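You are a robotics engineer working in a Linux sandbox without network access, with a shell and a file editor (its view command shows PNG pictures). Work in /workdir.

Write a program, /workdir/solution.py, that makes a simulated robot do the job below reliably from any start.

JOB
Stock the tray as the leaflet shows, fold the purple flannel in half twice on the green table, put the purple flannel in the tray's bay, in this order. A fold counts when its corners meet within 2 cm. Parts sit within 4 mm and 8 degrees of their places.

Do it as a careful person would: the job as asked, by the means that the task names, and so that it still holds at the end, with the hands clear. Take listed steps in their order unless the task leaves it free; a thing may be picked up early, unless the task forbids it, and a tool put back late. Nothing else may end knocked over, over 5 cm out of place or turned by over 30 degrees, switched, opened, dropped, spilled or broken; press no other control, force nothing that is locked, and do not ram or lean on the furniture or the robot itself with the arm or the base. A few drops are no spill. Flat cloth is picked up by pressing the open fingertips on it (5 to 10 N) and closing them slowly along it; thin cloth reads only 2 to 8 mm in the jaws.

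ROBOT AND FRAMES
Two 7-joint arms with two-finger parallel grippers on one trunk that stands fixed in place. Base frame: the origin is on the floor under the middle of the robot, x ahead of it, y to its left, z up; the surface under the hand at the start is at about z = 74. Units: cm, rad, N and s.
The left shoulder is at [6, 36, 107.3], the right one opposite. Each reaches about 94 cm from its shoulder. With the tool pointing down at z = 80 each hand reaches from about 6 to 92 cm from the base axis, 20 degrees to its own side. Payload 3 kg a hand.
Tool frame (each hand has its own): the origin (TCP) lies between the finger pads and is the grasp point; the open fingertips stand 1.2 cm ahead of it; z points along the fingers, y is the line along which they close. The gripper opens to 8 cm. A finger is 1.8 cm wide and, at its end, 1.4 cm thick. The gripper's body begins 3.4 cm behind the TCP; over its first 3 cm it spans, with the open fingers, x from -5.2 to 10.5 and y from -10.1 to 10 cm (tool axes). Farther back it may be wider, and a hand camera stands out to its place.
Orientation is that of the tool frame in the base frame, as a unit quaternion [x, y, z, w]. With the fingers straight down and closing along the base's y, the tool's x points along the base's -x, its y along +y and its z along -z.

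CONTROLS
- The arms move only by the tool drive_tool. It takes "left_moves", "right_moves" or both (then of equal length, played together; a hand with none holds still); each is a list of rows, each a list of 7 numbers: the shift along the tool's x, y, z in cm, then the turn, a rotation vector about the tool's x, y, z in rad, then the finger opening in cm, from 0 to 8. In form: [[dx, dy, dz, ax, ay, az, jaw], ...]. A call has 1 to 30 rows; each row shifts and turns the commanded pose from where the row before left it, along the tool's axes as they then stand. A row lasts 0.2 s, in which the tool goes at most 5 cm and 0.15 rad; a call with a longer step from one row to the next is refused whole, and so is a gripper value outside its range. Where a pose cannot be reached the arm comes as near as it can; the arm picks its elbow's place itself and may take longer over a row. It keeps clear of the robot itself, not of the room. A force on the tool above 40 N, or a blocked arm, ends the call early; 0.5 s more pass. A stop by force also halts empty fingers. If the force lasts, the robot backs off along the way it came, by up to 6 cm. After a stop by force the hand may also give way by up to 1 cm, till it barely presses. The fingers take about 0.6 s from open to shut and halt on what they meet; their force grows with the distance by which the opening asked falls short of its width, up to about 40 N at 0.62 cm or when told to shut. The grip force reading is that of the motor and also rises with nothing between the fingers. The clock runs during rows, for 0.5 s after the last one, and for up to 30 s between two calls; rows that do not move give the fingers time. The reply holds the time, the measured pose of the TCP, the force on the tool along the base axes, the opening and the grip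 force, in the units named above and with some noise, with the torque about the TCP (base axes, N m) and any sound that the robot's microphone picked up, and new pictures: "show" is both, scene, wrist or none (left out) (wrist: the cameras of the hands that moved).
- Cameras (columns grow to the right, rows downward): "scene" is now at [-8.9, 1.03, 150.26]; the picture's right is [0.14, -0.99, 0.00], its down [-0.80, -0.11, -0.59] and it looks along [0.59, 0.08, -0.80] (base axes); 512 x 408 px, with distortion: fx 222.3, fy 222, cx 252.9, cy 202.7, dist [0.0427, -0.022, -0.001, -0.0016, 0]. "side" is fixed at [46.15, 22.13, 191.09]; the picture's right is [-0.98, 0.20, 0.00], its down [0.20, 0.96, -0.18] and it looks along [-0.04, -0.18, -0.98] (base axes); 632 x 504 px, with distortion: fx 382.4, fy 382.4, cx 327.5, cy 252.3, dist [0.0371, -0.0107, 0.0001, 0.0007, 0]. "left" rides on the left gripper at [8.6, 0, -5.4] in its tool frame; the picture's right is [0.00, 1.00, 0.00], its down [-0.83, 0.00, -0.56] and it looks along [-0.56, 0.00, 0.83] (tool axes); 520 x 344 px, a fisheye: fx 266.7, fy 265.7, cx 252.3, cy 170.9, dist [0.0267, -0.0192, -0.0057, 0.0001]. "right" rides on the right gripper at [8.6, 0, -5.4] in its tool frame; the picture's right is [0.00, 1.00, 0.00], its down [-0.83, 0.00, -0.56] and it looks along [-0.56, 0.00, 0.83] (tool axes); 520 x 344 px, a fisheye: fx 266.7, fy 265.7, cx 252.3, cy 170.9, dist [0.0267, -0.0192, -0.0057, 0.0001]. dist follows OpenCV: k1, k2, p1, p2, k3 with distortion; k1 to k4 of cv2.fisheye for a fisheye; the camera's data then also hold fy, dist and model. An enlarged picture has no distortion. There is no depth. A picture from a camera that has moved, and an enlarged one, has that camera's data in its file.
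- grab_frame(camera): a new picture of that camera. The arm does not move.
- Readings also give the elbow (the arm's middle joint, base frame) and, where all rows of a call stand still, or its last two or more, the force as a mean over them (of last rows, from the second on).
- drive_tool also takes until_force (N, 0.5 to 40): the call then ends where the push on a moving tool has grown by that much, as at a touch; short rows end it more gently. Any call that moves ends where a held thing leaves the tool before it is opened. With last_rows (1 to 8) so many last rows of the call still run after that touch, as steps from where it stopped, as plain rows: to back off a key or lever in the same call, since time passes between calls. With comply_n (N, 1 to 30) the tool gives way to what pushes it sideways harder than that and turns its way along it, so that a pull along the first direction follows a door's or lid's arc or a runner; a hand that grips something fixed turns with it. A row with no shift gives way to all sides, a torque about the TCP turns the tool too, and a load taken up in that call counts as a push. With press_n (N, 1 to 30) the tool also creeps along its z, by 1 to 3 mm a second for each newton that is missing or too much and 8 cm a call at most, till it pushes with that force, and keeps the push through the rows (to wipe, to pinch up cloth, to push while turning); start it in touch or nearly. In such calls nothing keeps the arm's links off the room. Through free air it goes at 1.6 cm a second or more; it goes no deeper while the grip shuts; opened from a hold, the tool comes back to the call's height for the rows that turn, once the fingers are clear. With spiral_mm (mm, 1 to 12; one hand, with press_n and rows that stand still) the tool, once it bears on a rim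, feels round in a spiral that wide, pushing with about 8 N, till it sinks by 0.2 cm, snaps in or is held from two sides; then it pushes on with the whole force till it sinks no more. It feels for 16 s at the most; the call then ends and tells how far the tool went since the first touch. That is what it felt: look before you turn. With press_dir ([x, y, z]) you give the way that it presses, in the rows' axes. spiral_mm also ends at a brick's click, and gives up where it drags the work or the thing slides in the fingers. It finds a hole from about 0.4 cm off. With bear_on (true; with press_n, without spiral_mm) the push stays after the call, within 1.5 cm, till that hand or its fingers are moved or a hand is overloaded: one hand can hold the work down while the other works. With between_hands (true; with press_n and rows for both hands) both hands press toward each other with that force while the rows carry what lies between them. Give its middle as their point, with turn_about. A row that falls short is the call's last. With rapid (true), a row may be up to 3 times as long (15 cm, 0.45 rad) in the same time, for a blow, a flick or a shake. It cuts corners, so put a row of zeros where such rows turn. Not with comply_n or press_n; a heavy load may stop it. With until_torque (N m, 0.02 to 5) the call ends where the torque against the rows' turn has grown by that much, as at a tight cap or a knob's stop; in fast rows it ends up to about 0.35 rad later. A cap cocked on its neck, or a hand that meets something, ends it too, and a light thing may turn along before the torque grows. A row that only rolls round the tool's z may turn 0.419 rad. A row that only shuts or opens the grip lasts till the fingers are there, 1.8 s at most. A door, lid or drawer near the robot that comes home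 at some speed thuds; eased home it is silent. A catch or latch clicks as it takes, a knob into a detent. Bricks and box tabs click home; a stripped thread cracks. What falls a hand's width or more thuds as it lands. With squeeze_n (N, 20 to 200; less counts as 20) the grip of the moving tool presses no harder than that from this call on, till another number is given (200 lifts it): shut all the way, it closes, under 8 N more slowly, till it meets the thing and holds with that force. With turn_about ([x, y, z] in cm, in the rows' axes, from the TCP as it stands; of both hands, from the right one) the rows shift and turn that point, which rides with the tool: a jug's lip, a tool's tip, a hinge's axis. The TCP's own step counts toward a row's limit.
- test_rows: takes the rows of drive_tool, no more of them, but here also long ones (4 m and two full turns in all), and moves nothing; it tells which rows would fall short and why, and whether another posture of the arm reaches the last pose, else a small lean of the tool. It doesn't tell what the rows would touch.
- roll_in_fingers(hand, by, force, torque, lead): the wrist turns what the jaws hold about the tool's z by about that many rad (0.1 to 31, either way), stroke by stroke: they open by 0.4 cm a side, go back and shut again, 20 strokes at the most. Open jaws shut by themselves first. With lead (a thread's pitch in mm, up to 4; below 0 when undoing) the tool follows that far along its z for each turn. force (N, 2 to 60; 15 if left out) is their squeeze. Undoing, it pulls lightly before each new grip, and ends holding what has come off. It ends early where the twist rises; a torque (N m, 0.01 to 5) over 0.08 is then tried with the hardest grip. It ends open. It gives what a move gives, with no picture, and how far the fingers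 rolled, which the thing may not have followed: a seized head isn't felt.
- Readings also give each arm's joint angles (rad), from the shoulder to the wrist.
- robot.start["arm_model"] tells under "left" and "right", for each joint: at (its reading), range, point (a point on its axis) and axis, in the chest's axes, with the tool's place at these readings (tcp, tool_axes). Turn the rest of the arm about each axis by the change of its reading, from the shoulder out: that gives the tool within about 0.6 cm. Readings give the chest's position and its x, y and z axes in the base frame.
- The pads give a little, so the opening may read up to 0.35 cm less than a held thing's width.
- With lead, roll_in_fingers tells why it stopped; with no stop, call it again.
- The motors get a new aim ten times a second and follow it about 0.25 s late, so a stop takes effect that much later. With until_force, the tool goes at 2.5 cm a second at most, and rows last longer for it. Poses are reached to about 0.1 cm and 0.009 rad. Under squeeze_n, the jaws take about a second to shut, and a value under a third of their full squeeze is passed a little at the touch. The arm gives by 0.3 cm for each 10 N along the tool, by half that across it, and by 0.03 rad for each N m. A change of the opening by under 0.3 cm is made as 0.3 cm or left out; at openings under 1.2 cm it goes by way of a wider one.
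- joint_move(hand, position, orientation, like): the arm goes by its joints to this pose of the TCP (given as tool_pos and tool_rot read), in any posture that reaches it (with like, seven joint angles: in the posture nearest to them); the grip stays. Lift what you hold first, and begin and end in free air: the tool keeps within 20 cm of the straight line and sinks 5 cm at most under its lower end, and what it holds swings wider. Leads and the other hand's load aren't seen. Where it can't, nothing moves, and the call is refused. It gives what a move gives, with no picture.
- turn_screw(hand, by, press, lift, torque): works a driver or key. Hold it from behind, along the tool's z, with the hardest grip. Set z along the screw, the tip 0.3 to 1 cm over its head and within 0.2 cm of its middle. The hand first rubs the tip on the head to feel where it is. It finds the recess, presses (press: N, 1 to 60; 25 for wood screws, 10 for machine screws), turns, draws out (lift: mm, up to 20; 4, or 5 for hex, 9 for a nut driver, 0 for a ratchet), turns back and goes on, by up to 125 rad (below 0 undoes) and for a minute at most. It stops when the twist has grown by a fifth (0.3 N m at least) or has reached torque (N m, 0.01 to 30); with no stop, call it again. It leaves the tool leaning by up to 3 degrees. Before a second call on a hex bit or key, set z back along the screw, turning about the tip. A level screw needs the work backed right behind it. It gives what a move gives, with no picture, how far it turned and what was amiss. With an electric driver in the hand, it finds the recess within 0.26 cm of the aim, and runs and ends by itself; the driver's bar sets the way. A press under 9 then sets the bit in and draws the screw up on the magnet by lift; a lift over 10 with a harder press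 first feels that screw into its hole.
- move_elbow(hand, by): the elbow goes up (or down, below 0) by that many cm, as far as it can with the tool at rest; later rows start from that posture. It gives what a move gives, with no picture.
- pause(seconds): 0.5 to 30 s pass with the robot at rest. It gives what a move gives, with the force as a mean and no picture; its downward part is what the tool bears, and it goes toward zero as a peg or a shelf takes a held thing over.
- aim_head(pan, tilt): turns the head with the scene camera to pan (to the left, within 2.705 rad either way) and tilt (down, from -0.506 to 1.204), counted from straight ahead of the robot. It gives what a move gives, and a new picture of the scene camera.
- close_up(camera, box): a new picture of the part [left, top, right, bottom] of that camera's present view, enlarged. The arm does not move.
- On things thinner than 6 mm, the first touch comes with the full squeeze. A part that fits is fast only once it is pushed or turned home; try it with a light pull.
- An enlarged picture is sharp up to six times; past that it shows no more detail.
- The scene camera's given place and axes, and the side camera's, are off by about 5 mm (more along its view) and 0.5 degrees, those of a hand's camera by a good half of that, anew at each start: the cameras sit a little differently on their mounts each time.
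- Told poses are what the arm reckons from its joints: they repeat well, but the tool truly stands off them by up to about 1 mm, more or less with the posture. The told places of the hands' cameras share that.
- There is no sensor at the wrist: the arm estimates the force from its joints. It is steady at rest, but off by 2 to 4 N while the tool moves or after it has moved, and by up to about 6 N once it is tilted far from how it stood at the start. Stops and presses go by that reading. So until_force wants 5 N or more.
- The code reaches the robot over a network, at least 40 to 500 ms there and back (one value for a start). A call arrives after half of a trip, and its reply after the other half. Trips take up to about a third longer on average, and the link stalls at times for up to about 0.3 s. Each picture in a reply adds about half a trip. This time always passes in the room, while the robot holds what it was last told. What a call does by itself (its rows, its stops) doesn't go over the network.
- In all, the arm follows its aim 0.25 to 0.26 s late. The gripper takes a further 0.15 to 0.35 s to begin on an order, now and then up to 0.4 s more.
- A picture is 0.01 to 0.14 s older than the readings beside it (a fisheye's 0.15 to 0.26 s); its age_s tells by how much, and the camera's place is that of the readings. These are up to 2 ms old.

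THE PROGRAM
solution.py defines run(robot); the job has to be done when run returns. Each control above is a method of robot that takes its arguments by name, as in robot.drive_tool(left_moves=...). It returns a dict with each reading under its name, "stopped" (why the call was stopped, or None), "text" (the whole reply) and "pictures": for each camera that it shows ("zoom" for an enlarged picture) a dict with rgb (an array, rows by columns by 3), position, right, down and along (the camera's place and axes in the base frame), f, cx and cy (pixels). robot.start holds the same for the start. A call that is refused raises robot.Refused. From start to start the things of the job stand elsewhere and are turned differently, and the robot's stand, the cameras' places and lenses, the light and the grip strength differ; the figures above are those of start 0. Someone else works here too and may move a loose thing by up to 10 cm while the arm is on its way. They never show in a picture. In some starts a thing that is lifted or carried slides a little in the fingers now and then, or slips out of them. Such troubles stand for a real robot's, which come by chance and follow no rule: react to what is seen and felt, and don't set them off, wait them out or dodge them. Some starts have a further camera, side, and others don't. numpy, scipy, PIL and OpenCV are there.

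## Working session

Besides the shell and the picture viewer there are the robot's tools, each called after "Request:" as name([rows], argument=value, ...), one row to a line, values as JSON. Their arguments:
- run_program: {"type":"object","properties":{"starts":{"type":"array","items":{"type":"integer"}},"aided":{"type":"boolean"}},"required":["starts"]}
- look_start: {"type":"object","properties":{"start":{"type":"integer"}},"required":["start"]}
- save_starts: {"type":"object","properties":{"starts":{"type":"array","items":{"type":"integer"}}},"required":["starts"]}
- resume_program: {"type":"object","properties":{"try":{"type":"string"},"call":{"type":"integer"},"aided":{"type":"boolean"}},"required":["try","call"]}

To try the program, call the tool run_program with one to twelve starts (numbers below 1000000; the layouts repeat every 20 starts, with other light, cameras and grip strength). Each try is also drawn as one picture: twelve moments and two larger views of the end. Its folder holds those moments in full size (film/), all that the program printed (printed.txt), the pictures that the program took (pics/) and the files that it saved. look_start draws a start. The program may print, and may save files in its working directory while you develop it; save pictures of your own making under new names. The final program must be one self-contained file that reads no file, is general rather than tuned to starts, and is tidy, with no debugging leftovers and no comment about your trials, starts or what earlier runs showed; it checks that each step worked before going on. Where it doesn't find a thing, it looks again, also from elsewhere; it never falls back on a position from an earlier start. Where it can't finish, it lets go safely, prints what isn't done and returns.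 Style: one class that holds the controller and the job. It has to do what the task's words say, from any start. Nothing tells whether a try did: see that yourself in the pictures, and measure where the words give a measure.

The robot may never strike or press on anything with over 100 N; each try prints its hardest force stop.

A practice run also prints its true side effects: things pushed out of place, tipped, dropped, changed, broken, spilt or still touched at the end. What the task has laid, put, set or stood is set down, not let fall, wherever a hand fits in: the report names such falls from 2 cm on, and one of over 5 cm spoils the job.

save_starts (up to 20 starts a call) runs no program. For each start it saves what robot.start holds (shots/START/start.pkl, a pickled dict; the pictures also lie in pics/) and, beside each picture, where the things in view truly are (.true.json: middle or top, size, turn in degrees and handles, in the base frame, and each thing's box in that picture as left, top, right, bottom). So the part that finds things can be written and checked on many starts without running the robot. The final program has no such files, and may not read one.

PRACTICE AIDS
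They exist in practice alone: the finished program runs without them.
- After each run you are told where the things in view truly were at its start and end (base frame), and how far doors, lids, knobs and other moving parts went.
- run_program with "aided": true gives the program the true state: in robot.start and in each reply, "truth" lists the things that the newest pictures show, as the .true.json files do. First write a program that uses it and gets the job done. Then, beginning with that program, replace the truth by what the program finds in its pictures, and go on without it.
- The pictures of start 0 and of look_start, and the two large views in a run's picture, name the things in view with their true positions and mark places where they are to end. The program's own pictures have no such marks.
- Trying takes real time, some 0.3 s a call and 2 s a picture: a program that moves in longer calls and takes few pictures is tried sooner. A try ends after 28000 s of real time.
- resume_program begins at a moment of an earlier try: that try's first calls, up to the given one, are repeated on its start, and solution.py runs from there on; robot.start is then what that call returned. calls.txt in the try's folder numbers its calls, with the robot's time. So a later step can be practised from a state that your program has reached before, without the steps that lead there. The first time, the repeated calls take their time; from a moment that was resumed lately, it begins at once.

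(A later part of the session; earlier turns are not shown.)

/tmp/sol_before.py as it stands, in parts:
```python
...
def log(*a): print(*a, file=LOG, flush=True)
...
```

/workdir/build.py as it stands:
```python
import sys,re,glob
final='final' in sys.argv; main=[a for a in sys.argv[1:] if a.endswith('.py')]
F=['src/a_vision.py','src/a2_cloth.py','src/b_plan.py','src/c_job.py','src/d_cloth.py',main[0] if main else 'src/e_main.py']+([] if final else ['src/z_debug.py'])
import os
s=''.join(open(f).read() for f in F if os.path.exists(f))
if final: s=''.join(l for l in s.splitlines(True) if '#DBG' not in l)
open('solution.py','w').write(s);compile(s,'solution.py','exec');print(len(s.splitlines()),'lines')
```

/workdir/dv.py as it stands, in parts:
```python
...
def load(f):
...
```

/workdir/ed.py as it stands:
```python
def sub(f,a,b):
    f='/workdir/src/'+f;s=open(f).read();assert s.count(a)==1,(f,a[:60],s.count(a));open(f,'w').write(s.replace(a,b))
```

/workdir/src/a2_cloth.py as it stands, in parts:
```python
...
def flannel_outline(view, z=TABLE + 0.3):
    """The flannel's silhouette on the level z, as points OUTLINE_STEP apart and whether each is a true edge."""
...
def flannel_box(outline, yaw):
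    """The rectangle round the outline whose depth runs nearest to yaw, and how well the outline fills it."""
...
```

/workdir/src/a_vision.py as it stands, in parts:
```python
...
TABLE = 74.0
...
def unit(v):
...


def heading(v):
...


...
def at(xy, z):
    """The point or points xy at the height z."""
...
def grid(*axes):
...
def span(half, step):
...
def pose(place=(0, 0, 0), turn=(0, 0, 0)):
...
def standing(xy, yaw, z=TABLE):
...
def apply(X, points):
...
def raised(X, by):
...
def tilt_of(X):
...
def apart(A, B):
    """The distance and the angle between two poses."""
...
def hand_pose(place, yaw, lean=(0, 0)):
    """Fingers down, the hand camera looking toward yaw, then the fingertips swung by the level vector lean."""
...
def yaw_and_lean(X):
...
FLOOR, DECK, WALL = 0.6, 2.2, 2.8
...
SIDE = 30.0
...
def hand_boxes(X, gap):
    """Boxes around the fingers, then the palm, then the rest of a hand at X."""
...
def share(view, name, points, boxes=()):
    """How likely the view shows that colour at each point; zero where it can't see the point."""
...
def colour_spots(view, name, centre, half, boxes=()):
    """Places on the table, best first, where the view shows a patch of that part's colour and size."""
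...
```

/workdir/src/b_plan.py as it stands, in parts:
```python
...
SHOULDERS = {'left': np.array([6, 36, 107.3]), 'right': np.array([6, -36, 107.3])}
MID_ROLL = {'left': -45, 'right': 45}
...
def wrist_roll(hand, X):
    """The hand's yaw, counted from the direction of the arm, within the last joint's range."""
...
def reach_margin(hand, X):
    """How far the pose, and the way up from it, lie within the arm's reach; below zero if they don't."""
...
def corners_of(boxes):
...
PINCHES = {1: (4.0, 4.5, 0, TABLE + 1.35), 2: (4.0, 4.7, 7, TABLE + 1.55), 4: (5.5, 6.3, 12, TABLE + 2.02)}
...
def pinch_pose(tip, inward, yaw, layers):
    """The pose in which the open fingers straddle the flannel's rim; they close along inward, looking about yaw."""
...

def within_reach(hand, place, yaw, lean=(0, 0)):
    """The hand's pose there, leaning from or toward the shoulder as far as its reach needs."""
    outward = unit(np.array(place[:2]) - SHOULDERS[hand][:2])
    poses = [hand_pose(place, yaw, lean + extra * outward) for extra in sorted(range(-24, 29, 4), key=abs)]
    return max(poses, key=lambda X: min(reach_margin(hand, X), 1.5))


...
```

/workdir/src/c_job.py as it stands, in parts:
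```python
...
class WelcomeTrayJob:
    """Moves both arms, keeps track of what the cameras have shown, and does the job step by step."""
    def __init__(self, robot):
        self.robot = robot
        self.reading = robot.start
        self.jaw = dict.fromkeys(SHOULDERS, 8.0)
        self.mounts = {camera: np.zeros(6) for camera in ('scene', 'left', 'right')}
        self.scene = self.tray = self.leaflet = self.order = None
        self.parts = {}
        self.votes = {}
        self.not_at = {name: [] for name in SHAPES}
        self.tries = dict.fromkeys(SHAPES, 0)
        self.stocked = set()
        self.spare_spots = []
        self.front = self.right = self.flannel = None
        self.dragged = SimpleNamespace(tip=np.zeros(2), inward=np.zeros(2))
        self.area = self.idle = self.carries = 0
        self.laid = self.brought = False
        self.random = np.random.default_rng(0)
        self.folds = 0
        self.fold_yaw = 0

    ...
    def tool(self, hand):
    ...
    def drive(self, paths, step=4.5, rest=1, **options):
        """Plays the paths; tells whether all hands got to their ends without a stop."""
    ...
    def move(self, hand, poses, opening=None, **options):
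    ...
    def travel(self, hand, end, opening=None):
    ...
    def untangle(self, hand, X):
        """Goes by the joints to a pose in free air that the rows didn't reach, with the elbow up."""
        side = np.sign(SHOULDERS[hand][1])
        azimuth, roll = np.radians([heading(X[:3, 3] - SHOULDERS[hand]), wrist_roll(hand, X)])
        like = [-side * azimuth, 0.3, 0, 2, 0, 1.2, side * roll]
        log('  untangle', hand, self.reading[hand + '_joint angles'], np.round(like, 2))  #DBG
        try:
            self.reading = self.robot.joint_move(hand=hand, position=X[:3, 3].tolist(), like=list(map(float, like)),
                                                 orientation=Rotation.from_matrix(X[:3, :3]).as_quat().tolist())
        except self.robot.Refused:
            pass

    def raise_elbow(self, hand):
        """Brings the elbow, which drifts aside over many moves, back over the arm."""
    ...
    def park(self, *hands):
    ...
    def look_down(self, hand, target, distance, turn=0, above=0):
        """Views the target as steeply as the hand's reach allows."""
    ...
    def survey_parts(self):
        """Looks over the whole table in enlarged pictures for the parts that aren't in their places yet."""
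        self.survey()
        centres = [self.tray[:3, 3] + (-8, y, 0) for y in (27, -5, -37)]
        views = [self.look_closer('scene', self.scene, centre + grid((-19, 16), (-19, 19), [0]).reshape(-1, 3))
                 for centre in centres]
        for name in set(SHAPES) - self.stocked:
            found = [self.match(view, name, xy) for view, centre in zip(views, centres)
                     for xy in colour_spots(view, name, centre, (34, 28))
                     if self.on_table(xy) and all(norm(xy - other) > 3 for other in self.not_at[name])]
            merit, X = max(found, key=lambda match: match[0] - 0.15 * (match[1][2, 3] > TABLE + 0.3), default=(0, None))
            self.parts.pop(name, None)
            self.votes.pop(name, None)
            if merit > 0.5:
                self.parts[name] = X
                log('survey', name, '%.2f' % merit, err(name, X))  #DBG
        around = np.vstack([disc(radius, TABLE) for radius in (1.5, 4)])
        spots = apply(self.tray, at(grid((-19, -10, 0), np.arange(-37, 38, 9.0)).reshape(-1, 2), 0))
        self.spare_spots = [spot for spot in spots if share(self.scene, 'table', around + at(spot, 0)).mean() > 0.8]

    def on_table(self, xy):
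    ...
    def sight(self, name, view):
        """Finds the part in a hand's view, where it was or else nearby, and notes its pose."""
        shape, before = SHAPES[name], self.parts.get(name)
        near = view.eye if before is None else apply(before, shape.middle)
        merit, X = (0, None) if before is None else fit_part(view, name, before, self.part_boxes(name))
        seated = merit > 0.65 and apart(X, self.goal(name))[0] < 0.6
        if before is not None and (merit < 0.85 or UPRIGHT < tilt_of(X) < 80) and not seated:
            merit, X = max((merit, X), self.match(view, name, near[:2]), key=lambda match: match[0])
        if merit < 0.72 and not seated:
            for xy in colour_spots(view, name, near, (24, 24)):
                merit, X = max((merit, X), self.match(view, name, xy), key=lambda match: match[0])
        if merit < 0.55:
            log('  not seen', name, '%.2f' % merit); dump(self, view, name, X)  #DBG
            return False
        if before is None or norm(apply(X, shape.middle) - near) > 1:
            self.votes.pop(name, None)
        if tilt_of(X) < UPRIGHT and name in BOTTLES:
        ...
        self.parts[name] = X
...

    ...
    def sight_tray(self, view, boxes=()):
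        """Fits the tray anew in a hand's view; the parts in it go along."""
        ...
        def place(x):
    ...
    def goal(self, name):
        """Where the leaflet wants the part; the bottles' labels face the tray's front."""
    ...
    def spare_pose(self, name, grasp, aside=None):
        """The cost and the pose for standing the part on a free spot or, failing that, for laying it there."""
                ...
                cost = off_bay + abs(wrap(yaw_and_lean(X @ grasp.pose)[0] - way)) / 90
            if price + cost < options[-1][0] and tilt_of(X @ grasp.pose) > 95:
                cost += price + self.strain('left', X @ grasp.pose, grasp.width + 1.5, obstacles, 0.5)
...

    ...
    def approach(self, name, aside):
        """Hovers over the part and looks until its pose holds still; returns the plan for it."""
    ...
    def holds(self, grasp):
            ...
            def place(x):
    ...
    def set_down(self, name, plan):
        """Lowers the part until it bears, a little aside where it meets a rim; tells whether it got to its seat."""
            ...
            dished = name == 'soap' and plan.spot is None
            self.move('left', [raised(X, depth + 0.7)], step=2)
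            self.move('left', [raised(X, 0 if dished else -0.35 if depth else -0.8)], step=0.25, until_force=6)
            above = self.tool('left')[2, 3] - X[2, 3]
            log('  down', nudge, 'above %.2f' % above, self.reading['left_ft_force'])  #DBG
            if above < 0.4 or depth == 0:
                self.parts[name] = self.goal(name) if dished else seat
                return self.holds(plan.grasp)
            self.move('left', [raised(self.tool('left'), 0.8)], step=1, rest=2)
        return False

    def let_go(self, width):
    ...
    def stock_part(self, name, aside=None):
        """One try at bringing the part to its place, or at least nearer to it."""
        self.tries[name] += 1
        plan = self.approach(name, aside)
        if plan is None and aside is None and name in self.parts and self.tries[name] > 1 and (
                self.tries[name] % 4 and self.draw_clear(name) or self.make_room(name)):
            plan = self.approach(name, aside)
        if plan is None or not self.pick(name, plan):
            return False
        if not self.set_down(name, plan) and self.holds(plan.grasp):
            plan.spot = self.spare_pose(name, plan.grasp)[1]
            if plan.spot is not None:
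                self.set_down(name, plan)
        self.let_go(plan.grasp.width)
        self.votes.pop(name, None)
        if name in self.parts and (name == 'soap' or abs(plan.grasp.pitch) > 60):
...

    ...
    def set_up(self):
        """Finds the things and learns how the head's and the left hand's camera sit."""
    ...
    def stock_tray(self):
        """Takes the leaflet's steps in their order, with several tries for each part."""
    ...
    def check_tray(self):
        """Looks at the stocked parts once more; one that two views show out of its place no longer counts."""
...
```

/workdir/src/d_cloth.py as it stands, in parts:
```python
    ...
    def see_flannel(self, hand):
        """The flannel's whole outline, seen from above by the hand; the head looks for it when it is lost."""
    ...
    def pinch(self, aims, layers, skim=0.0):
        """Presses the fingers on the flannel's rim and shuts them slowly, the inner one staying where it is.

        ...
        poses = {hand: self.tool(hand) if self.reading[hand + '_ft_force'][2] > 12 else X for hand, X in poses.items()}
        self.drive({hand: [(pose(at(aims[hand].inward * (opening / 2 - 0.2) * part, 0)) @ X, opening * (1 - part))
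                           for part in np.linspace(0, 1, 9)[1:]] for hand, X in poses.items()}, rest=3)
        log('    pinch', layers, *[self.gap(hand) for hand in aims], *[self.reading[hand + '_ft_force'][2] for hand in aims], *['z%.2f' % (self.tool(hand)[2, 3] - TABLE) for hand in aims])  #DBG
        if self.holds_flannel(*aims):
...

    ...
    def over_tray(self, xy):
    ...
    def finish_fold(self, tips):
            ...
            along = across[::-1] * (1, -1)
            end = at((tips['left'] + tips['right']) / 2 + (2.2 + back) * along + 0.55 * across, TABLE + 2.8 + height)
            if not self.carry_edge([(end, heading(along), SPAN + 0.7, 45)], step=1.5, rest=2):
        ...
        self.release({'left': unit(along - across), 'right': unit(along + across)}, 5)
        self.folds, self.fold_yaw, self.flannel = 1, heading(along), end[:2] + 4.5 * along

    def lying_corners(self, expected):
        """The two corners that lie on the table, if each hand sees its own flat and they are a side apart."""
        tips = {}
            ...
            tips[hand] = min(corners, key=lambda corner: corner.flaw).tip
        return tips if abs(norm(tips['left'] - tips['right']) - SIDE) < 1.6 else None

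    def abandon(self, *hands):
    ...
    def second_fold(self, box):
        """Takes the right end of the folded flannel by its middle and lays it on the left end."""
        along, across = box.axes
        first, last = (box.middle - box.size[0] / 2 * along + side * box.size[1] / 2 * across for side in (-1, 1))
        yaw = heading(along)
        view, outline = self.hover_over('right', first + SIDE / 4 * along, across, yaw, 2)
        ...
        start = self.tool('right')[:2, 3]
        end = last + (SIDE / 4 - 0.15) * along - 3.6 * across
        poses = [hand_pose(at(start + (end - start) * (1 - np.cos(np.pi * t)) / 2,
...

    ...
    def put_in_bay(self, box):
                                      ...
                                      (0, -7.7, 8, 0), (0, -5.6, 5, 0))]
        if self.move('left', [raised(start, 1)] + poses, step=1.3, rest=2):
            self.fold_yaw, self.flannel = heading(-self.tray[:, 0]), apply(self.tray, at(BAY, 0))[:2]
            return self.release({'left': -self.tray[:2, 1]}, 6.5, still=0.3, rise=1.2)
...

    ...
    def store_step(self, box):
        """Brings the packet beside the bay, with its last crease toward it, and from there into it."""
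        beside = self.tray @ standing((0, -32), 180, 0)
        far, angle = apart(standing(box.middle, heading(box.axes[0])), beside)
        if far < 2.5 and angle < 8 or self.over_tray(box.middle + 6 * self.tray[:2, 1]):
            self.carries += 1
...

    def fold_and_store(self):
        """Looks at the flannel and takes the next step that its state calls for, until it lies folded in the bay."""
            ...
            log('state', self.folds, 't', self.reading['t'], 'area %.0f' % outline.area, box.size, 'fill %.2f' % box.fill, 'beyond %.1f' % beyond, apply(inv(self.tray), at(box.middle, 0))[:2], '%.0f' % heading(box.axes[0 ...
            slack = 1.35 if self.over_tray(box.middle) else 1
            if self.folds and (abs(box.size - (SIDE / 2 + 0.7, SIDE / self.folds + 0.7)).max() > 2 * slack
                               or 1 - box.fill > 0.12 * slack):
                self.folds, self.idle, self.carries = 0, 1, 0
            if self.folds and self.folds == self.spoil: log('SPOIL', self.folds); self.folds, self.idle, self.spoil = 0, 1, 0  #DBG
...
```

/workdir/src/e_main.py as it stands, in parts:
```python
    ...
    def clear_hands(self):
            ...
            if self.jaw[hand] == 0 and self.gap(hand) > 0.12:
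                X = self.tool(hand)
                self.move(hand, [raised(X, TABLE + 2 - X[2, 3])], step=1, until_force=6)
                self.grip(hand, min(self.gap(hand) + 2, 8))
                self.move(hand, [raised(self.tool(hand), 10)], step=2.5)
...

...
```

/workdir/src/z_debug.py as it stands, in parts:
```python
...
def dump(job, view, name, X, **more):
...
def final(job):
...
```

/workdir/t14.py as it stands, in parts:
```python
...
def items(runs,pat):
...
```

```bash
cd /workdir; cat > p1.py <<'EOF'
from ed import sub
# spare spots and putting back
sub('c_job.py',"""        self.spare_spots = [spot for spot in spots if share(self.scene, 'table', around + at(spot, 0)).mean() > 0.8]
""","""        self.spare_spots = sorted((spot for spot in spots if share(self.scene, 'table', around + at(spot, 0)).mean() > 0.8),
                                  key=lambda spot: abs(heading(spot - SHOULDERS['left']) + 10))
""")
sub('c_job.py',"""            if price + cost < options[-1][0] and tilt_of(X @ grasp.pose) > 95:""","""            cost += max(abs(wrist_roll('left', X @ grasp.pose) - MID_ROLL['left']) - 100, 0) / 3
            if price + cost < options[-1][0] and tilt_of(X @ grasp.pose) > 95:""")
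sub('c_job.py',"""            for xy in colour_spots(view, name, near, (24, 24)):
""","""            for xy in filter(self.on_table, colour_spots(view, name, near, (24, 24))):
""")
sub('c_job.py',"""            self.move('left', [raised(X, depth + 0.7)], step=2)
            self.move('left', [raised(X, 0 if dished else -0.35 if depth else -0.8)], step=0.25, until_force=6)
            above = self.tool('left')[2, 3] - X[2, 3]
            log('  down', nudge, 'above %.2f' % above, self.reading['left_ft_force'])  #DBG
            if above < 0.4 or depth == 0:
                self.parts[name] = self.goal(name) if dished else seat
                return self.holds(plan.grasp)
            self.move('left', [raised(self.tool('left'), 0.8)], step=1, rest=2)
        return False
""","""            if apart(self.tool('left'), X)[0] > depth + 6:
                break
            self.move('left', [raised(X, depth + 0.7)], step=2, until_force=12)
            self.move('left', [raised(X, 0 if dished else -0.35 if depth else -0.8)], step=0.25, until_force=6)
            above = self.tool('left')[2, 3] - X[2, 3]
            log('  down', nudge, 'above %.2f' % above, self.reading['left_ft_force'])  #DBG
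            if above < 0.4 or depth == 0 and (self.reading['stopped'] or above < 1.2):
                self.parts[name] = self.goal(name) if dished else seat
                return self.holds(plan.grasp)
            self.move('left', [raised(self.tool('left'), 0.8)], step=1, rest=2)
        self.move('left', [raised(self.tool('left'), 5)], step=2, rest=2)
        return False

    def lower(self, hand):
        \"\"\"Lowers the hand where it is until what it holds bears.\"\"\"
        X = self.tool(hand)
        self.move(hand, [raised(X, TABLE + 2 - X[2, 3])], step=1, until_force=6)
""")
sub('c_job.py',"""        if not self.set_down(name, plan) and self.holds(plan.grasp):
            plan.spot = self.spare_pose(name, plan.grasp)[1]
            if plan.spot is not None:
                self.set_down(name, plan)
        self.let_go(plan.grasp.width)
""","""        origin = self.parts[name]
        down = self.set_down(name, plan)
        if not down and self.holds(plan.grasp):
            spare = self.spare_pose(name, plan.grasp)[1] if plan.spot is None else None
            for plan.spot in [origin] if spare is None else [spare, origin]:
                down = down or self.holds(plan.grasp) and self.set_down(name, plan)
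        if not down and self.holds(plan.grasp):
            self.lower('left')
        self.let_go(plan.grasp.width)
""")
sub('c_job.py',"""        self.tries[name] += 1
        plan = self.approach(name, aside)
""","""        self.tries[name] += 1
        if self.tries[name] > 2:
            self.sight_tray(self.look_down('left', self.tray[:3, 3], 32))
        plan = self.approach(name, aside)
""")
sub('c_job.py',"""        except self.robot.Refused:
            pass
""","""        except self.robot.Refused:
            import traceback; log('  REFUSED', traceback.format_exc()[-200:])  #DBG
            pass
""")
sub('e_main.py',"""                X = self.tool(hand)
                self.move(hand, [raised(X, TABLE + 2 - X[2, 3])], step=1, until_force=6)
""","""                self.lower(hand)
""")
# cloth
sub('d_cloth.py',"+ 0.55 * across","+ 0.9 * across")
sub('d_cloth.py',"- 3.6 * across","- 3.9 * across")
sub('d_cloth.py',"""        return tips if abs(norm(tips['left'] - tips['right']) - SIDE) < 1.6 else None
""","""        short = np.mean([tips[hand][0] - place[0] for hand, place in expected.items()])
        log('    short %.1f' % short)  #DBG
        if abs(norm(tips['left'] - tips['right']) - SIDE) < 1.6 and short < 1.3 + 0.3 * self.doubts:
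            return tips
        self.doubts += 1
        return None
""")
sub('d_cloth.py','''"""The two corners that lie on the table, if each hand sees its own flat and they are a side apart."""''','''"""The two corners on the table, if they lie flat, a side apart and with no strip folded under."""''')
sub('c_job.py',"self.area = self.idle = self.carries = 0","self.area = self.idle = self.doubts = self.carries = 0")
sub('d_cloth.py',"""            slack = 1.35 if self.over_tray(box.middle) else 1
            if self.folds and (abs(box.size - (SIDE / 2 + 0.7, SIDE / self.folds + 0.7)).max() > 2 * slack
                               or 1 - box.fill > 0.12 * slack):
""","""            slack = 2.7 if self.carries else 1.1
            if self.folds and (abs(box.size - (SIDE / 2 + 0.4, SIDE / self.folds + 0.9)).max() > slack
                               or 1 - box.fill > 0.065 * slack):
""")
EOF
python3 p1.py; python3 build.py; grep -n "def hand_boxes" -A16 src/a_vision.py; grep -n "def hand_pose" -A8 src/a_vision.py; grep -n "def make_view" -A25 src/a_vision.py
```

```text
2049 lines
203:def hand_boxes(X, gap):
204-    """Boxes around the fingers, then the palm, then the rest of a hand at X."""
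205-    boxes = []
206-    for wide, thick, near, far in ((0.95, 1.5, -0.6, 1.2), (1.05, 2.1, -1.8, -0.6), (1.1, 2.7, -3.4, -1.8)):
207-        boxes.append((X, (-wide, gap / 2, near), (wide, gap / 2 + thick, far)))
208-        boxes.append((X, (-wide, -gap / 2 - thick, near), (wide, -gap / 2, far)))
209-    return boxes + [(X, (-3.2, -10.2, -12), (3.2, 10.2, -3.4)), (X, (-5.2, -5, -22), (5.2, 5, -3.4)),
210-                    (X, (0, -5, -12), (10.5, 5, -3.4))]
211-
212-
213-# ---------------------------------------------------------------- pictures
214-
215-def log_colour(rgb):
216-    """log(red / green), log(blue / green) and log(brightness), allowing for how colours pale near full white."""
217-    red, green, blue = np.moveaxis(np.log(np.asarray(rgb, np.float32) + 6), -1, 0)
218-    level = np.maximum(np.maximum(red, green), blue)
219-    paling = np.float32(np.interp(level, (5.35, 5.5, 5.56), (1, 0.78, 0.55)))
80:def hand_pose(place, yaw, lean=(0, 0)):
81-    """Fingers down, the hand camera looking toward yaw, then the fingertips swung by the level vector lean."""
82-    return pose(place, (lean[1], -lean[0], 0)) @ pose(turn=(0, 0, yaw)) @ pose(turn=(0, 180, 0))
83-
84-
85-def yaw_and_lean(X):
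86-    lean = unit(X[:2, 2]) * (180 - tilt_of(X))
87-    return heading(-(pose(turn=(-lean[1], lean[0], 0)) @ X)[:3, 0]), lean
88-
246:def make_view(picture, mount, boxes=()):
247-    """mount is the camera's true offset and turn from its told place; boxes are what stands in its way."""
248-    rgb = np.ascontiguousarray(picture['rgb'], np.uint8)
249-    view = SimpleNamespace(picture=picture, rgb=rgb, mount=mount, boxes=list(boxes),
250-                           tone=cv2.GaussianBlur(np.sqrt(rgb.astype(np.float32) / 255 + 0.01), (0, 0), 0.8))
251-    view.eye = camera_frame(view)[0]
252-    view.colour = relative_colour(view)
253-    view.colours = colour_maps(view.colour)
254-    return view
255-
256-
257-def camera_frame(view):
258-    told = np.array([view.picture[axis] for axis in ('right', 'down', 'along')], float)
259-    return view.picture['position'] + view.mount[:3] @ told, pose(turn=view.mount[3:])[:3, :3] @ told
260-
261-
262-def project(view, points):
263-    eye, axes = camera_frame(view)
264-    x, y, z = np.moveaxis((np.asarray(points, float) - eye) @ axes.T, -1, 0)
265-    lens = view.picture
266-    k = lens.get('dist')
267-    if lens.get('model') == 'fisheye':
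268-        r = np.hypot(x, y) + 1e-9
269-        t = np.minimum(np.arctan2(r, z), 1.4)
270-        scale = t * (1 + t ** 2 * (k[0] + t ** 2 * (k[1] + t ** 2 * (k[2] + t ** 2 * k[3])))) / r
271-        a, b = x * scale, y * scale
```

```bash
cd /workdir; cat > t12.py <<'EOF'
from t7 import *
import json
for s in range(20):
    f=glob.glob(f'shots/{s}/pics/*scene*.true.json')[0];J=json.load(open(f));J=J if isinstance(J,list) else J.get('things',J)
    t=[t for t in J if t['name']=='welcome tray'][0];T=standing(t['centre'],t['yaw']+90,74)
    o=[]
    for y in (-32,-35.5):
        X=pinch_pose(apply(T,(0,y+8,0))[:2],-T[:2,1],0,4);o.append(reach_margin('left',X))
    c=apply(T,(3.5,-10,3.3))
    print(s,t['centre'],t['yaw'],np.round(o,1),'%.1f'%reach_margin('left',hand_pose(c,-30)),'%.1f'%reach_margin('left',hand_pose(apply(T,(7-10+8.6,-27,12)),0)))
EOF
python3 t12.py
```

```text
0 [55.4, 17.0, 75.4] -90.0 [12.5 11.2] 17.9 7.4
1 [70.4, 27.0, 75.4] -90.0 [6.5 4.9] 7.9 0.4
2 [60.4, 27.0, 75.4] -90.0 [14.4 13.3] 17.3 9.1
3 [55.4, 32.0, 75.4] -90.0 [14.7 14.1] 23.4 15.1
4 [55.4, 32.0, 75.4] -90.0 [14.7 14.1] 23.4 15.1
5 [55.4, 22.0, 75.4] -90.0 [13.2 12.7] 20.1 10.5
6 [60.4, 32.0, 75.4] -90.0 [15.2 14.6] 18.7 11.6
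7 [60.4, 27.0, 75.4] -90.0 [14.4 13.3] 17.3 9.1
8 [60.4, 17.0, 75.4] -90.0 [9.7 7.5] 13.6 3.5
9 [65.4, 22.0, 75.4] -90.0 [8.4 6.5] 11.0 2.2
10 [60.4, 27.0, 75.4] -90.0 [14.4 13.3] 17.3 9.1
11 [65.4, 17.0, 75.4] -90.0 [5.7 3.7] 9.1 -0.5
12 [60.4, 17.0, 75.4] -90.0 [9.7 7.5] 13.6 3.5
13 [50.4, 22.0, 75.4] -90.0 [12.5 12.1] 21.7 13.1
14 [60.4, 17.0, 75.4] -90.0 [9.7 7.5] 13.6 3.5
15 [55.4, 12.0, 75.4] -90.0 [10.2  7.8] 15.4 4.1
16 [50.4, 27.0, 75.4] -90.0 [13.3 12.8] 20.7 13.8
17 [60.4, 22.0, 75.4] -90.0 [12.5 10.5] 15.6 6.4
18 [55.4, 27.0, 75.4] -90.0 [13.9 13.4] 22.0 13.4
19 [60.4, 22.0, 75.4] -90.0 [12.5 10.5] 15.6 6.4
```

```bash
cd /workdir; cat > p1.py <<'EOF'
from ed import sub
sub('d_cloth.py',"""        self.drive({hand: [(pose(at(aims[hand].inward * (opening / 2 - 0.2) * part, 0)) @ X, opening * (1 - part))
                           for part in np.linspace(0, 1, 9)[1:]] for hand, X in poses.items()}, rest=3)
""","""        self.drive({hand: [(closing_pose(X, aims[hand].inward, layers, part), opening * (1 - part))
                           for part in np.linspace(0, 1, 9)[1:]] for hand, X in poses.items()}, rest=3)
""")
sub('b_plan.py',"""def within_reach(""","""def closing_pose(X, inward, layers, part):
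    \"\"\"The pose part of the way through a pinch. On the packet the hand rolls to keep its outer finger on the table.\"\"\"
    roll = min(18 * part, 11) * (layers == 4) * inward
    Y = pose(X[:3, 3] + at(inward * (PINCHES[layers][1] / 2 - 0.2) * part, 0), (roll[1], -roll[0], 0))
    return Y @ pose(-X[:3, 3]) @ X


def within_reach(""")
sub('d_cloth.py',"standing((0, -32), 180, 0)","standing((0, -35.5), 180, 0)")
sub('d_cloth.py',"if far < 2.5 and angle < 8 or","if far < 1.8 and angle < 8 or")
sub('d_cloth.py',"""        if self.move('left', [raised(start, 1)] + poses, step=1.3, rest=2):
""","""        self.layers('shut')  #DBG
        if self.move('left', [raised(start, 1)] + poses, step=1.3, rest=2):
            self.layers('down')  #DBG
""")
EOF
python3 p1.py; cat >> src/z_debug.py <<'EOF'
def layers(self, tag, view=None):
    if 'truth' not in self.robot.start and view is None: return
    view = view or self.look('left'); s = ''; C = G = None
    if 'purple flannel' in TRUTH:
        C = np.array(TRUTH['purple flannel']['own_corners'])
        if getattr(self, 'o', None) is None:
            k = C[:, 2].argmin(); w = 1 if C[(k + 1) % 4, 2] < C[k - 1, 2] else -1
            self.o = (k + w * np.arange(4)) % 4
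        C = apply(inv(self.tray), C[self.o]); G = norm(C[:, None, :2] - C[None, :, :2], axis=-1).max()
        s = 'G%.2f %s %s' % (G, C[0].round(1).tolist(), (C[1:] - C[0]).round(1).tolist())
    log('  @%-6s' % tag, s.replace(', ', ','))
    if tag not in ('shut', 'down'): dump(self, view, 'cloth', None, tag=tag, order=getattr(self, 'o', None))
    return G, C
WelcomeTrayJob.layers = layers
EOF
python3 - <<'EOF'
import re
s=open('/workdir/src/d_cloth.py').read()
s=s.replace("""        self.folds, self.fold_yaw, self.flannel = 1, heading(along), end[:2] + 4.5 * along
""","""        self.folds, self.fold_yaw, self.flannel = 1, heading(along), end[:2] + 4.5 * along
        self.o = None  #DBG
""")
s=s.replace("""        along, across = box.axes
        first, last = (""","""        along, across = box.axes
        if TRUTH: C = np.array(TRUTH['purple flannel']['own_corners']); o = np.argsort(C[:, 1]); R, L = (sorted(p, key=lambda k: C[k, 2]) for p in (o[:2], o[2:])); self.o = np.array([L[0], L[1], R[1], R[0]])  #DBG
        first, last = (""")
open('/workdir/src/d_cloth.py','w').write(s)
EOF
cat > m_sq.py <<'EOF'

    def packet_views(self, box):
        c = self.tray @ pose(apply(inv(self.tray), at(box.middle + (7.5, -7.5), TABLE + FLOOR)))
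        for tag, eye in (('out', (-12, -12, 16)), ('mid', (-10, 0, 19)), ('in', (-16, 16, 17))):
            self.move('left', [within_reach('left', apply(c, np.add(eye, (8.6, 0, -5.4))), heading(c[:, 0]))], 0, rest=2)
            result = self.layers(tag, self.look('left'))
        return result

    def stroke(self, box, v, h, inset):
        place = box.middle + (box.size[0] / 2 - inset, inset - box.size[1] / 2) - v / 2
        X = hand_pose(at(place, TABLE + FLOOR + h + 1.25), -25)
        log('STROKE h%.1f inset%.1f' % (h, inset), v.round(1).tolist())
        self.travel('left', raised(X, 4), 0)
        self.move('left', [X], step=1, rest=2); log('    press', self.reading['left_ft_force'])
        self.move('left', [pose(at(v, 0)) @ X], step=0.5, rest=2); self.move('left', [raised(self.tool('left'), 8)], step=2)

    def do(self):
        self.set_up()
        look = self.look
        def limited(*a):
            if self.reading['t'] > 850: raise LookupError('late')
            return look(*a)
        self.look = limited
        self.stock_tray(); self.check_tray(); self.stock_tray()
        self.park(); self.look('scene'); final(self)
        self.fold_and_store()
        rng = np.random.default_rng(int(self.scene.rgb.sum())); n = 0
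        box = flannel_box(flannel_outline(self.look('left')), 0)
        while True:
            G, C = self.packet_views(box)
            V = grid(span(2, .25), span(3.5, .25)).reshape(-1, 2)
            P = C[None, :, :2] + np.array([0, .35, .6, .75])[None, :, None] * V[:, None]
            gaps = norm(P[:, :, None] - P[:, None], axis=-1).max((1, 2)) + .08 * norm(V, axis=1)
            v = V[gaps.argmin()]
            if G > 1.3 and n < 2 and G - gaps.min() > .15:
                n += 1; v = v + .4 * unit(v)
            else:
                n = 0; log('PERTURB'); v = np.array([rng.choice((0, 0, -1.5, 1.5)), rng.choice((-3, -2, 2, 3))])
            self.stroke(box, v, rng.choice((1.2, 1.6)), rng.choice((3.5, 5.5)))
            outline = self.see_flannel('left'); box = flannel_box(outline, 0)
            log('state 2 t', self.reading['t'], 'area %.0f' % outline.area, box.size, apply(inv(self.tray), at(box.middle, 0))[:2])


def run(robot):
    WelcomeTrayJob(robot).do()
EOF
python3 build.py m_sq.py; cat > t13.py <<'EOF'
from t7 import *
X=pinch_pose(np.array([60.,0]),np.array([0,-1.]),0,4)
for p in np.linspace(0,1,9):
    Y=closing_pose(X,np.array([0,-1.]),4,p);g=6.3*(1-p);g=max(g,1.3)
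    B=corners_of(hand_boxes(Y,g)[6:7]);
    print(p,Y[:3,3],yaw_and_lean(Y),[apply(Y,(0,y,1.2))[1:]-(0,74) for y in (g/2+1.4,g/2,-g/2)],B[B[:,2].argmin()])
EOF
python3 t13.py
```

```text
2084 lines
0.0 [60.   -2.35 76.02] (np.float64(7.374858649040694e-16), array([  0., -12.])) [array([ 1.85, -0.1 ]), array([0.48, 0.19]), array([-5.68,  1.5 ])] [63.2   8.33 77.23]
0.125 [60.   -2.72 76.02] (np.float64(8.770866288701094e-16), array([  0.  , -14.25])) [array([ 1.01, -0.17]), array([-0.34,  0.18]), array([-5.69,  1.54])] [63.2  8.  76.8]
0.25 [60.   -3.09 76.02] (np.float64(1.0173744294263496e-15), array([  0. , -16.5])) [array([ 0.18, -0.2 ]), array([-1.16,  0.2 ]), array([-5.69,  1.54])] [63.2   7.66 76.38]
0.375 [60.   -3.46 76.02] (np.float64(1.158463393698506e-15), array([  0.  , -18.75])) [array([-0.65, -0.2 ]), array([-1.98,  0.25]), array([-5.71,  1.52])] [63.2   7.3  75.96]
0.5 [60.   -3.83 76.02] (np.float64(1.30047019995267e-15), array([  0., -21.])) [array([-1.48, -0.17]), array([-2.78,  0.34]), array([-5.73,  1.46])] [63.2   6.92 75.54]
0.625 [60.   -4.19 76.02] (np.float64(1.4275656411745727e-15), array([  0., -23.])) [array([-2.29, -0.09]), array([-3.58,  0.45]), array([-5.75,  1.38])] [63.2   6.52 75.16]
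0.75 [60.   -4.56 76.02] (np.float64(1.4275656411745727e-15), array([  0., -23.])) [array([-3.02,  0.06]), array([-4.31,  0.61]), array([-5.76,  1.22])] [63.2   6.16 75.16]
0.875 [60.   -4.93 76.02] (np.float64(1.4275656411745727e-15), array([  0., -23.])) [array([-3.51,  0.11]), array([-4.8 ,  0.66]), array([-6.  ,  1.17])] [63.2   5.79 75.16]
1.0 [60.   -5.3  76.02] (np.float64(1.4275656411745727e-15), array([  0., -23.])) [array([-3.88,  0.11]), array([-5.17,  0.66]), array([-6.37,  1.17])] [63.2   5.42 75.16]
```

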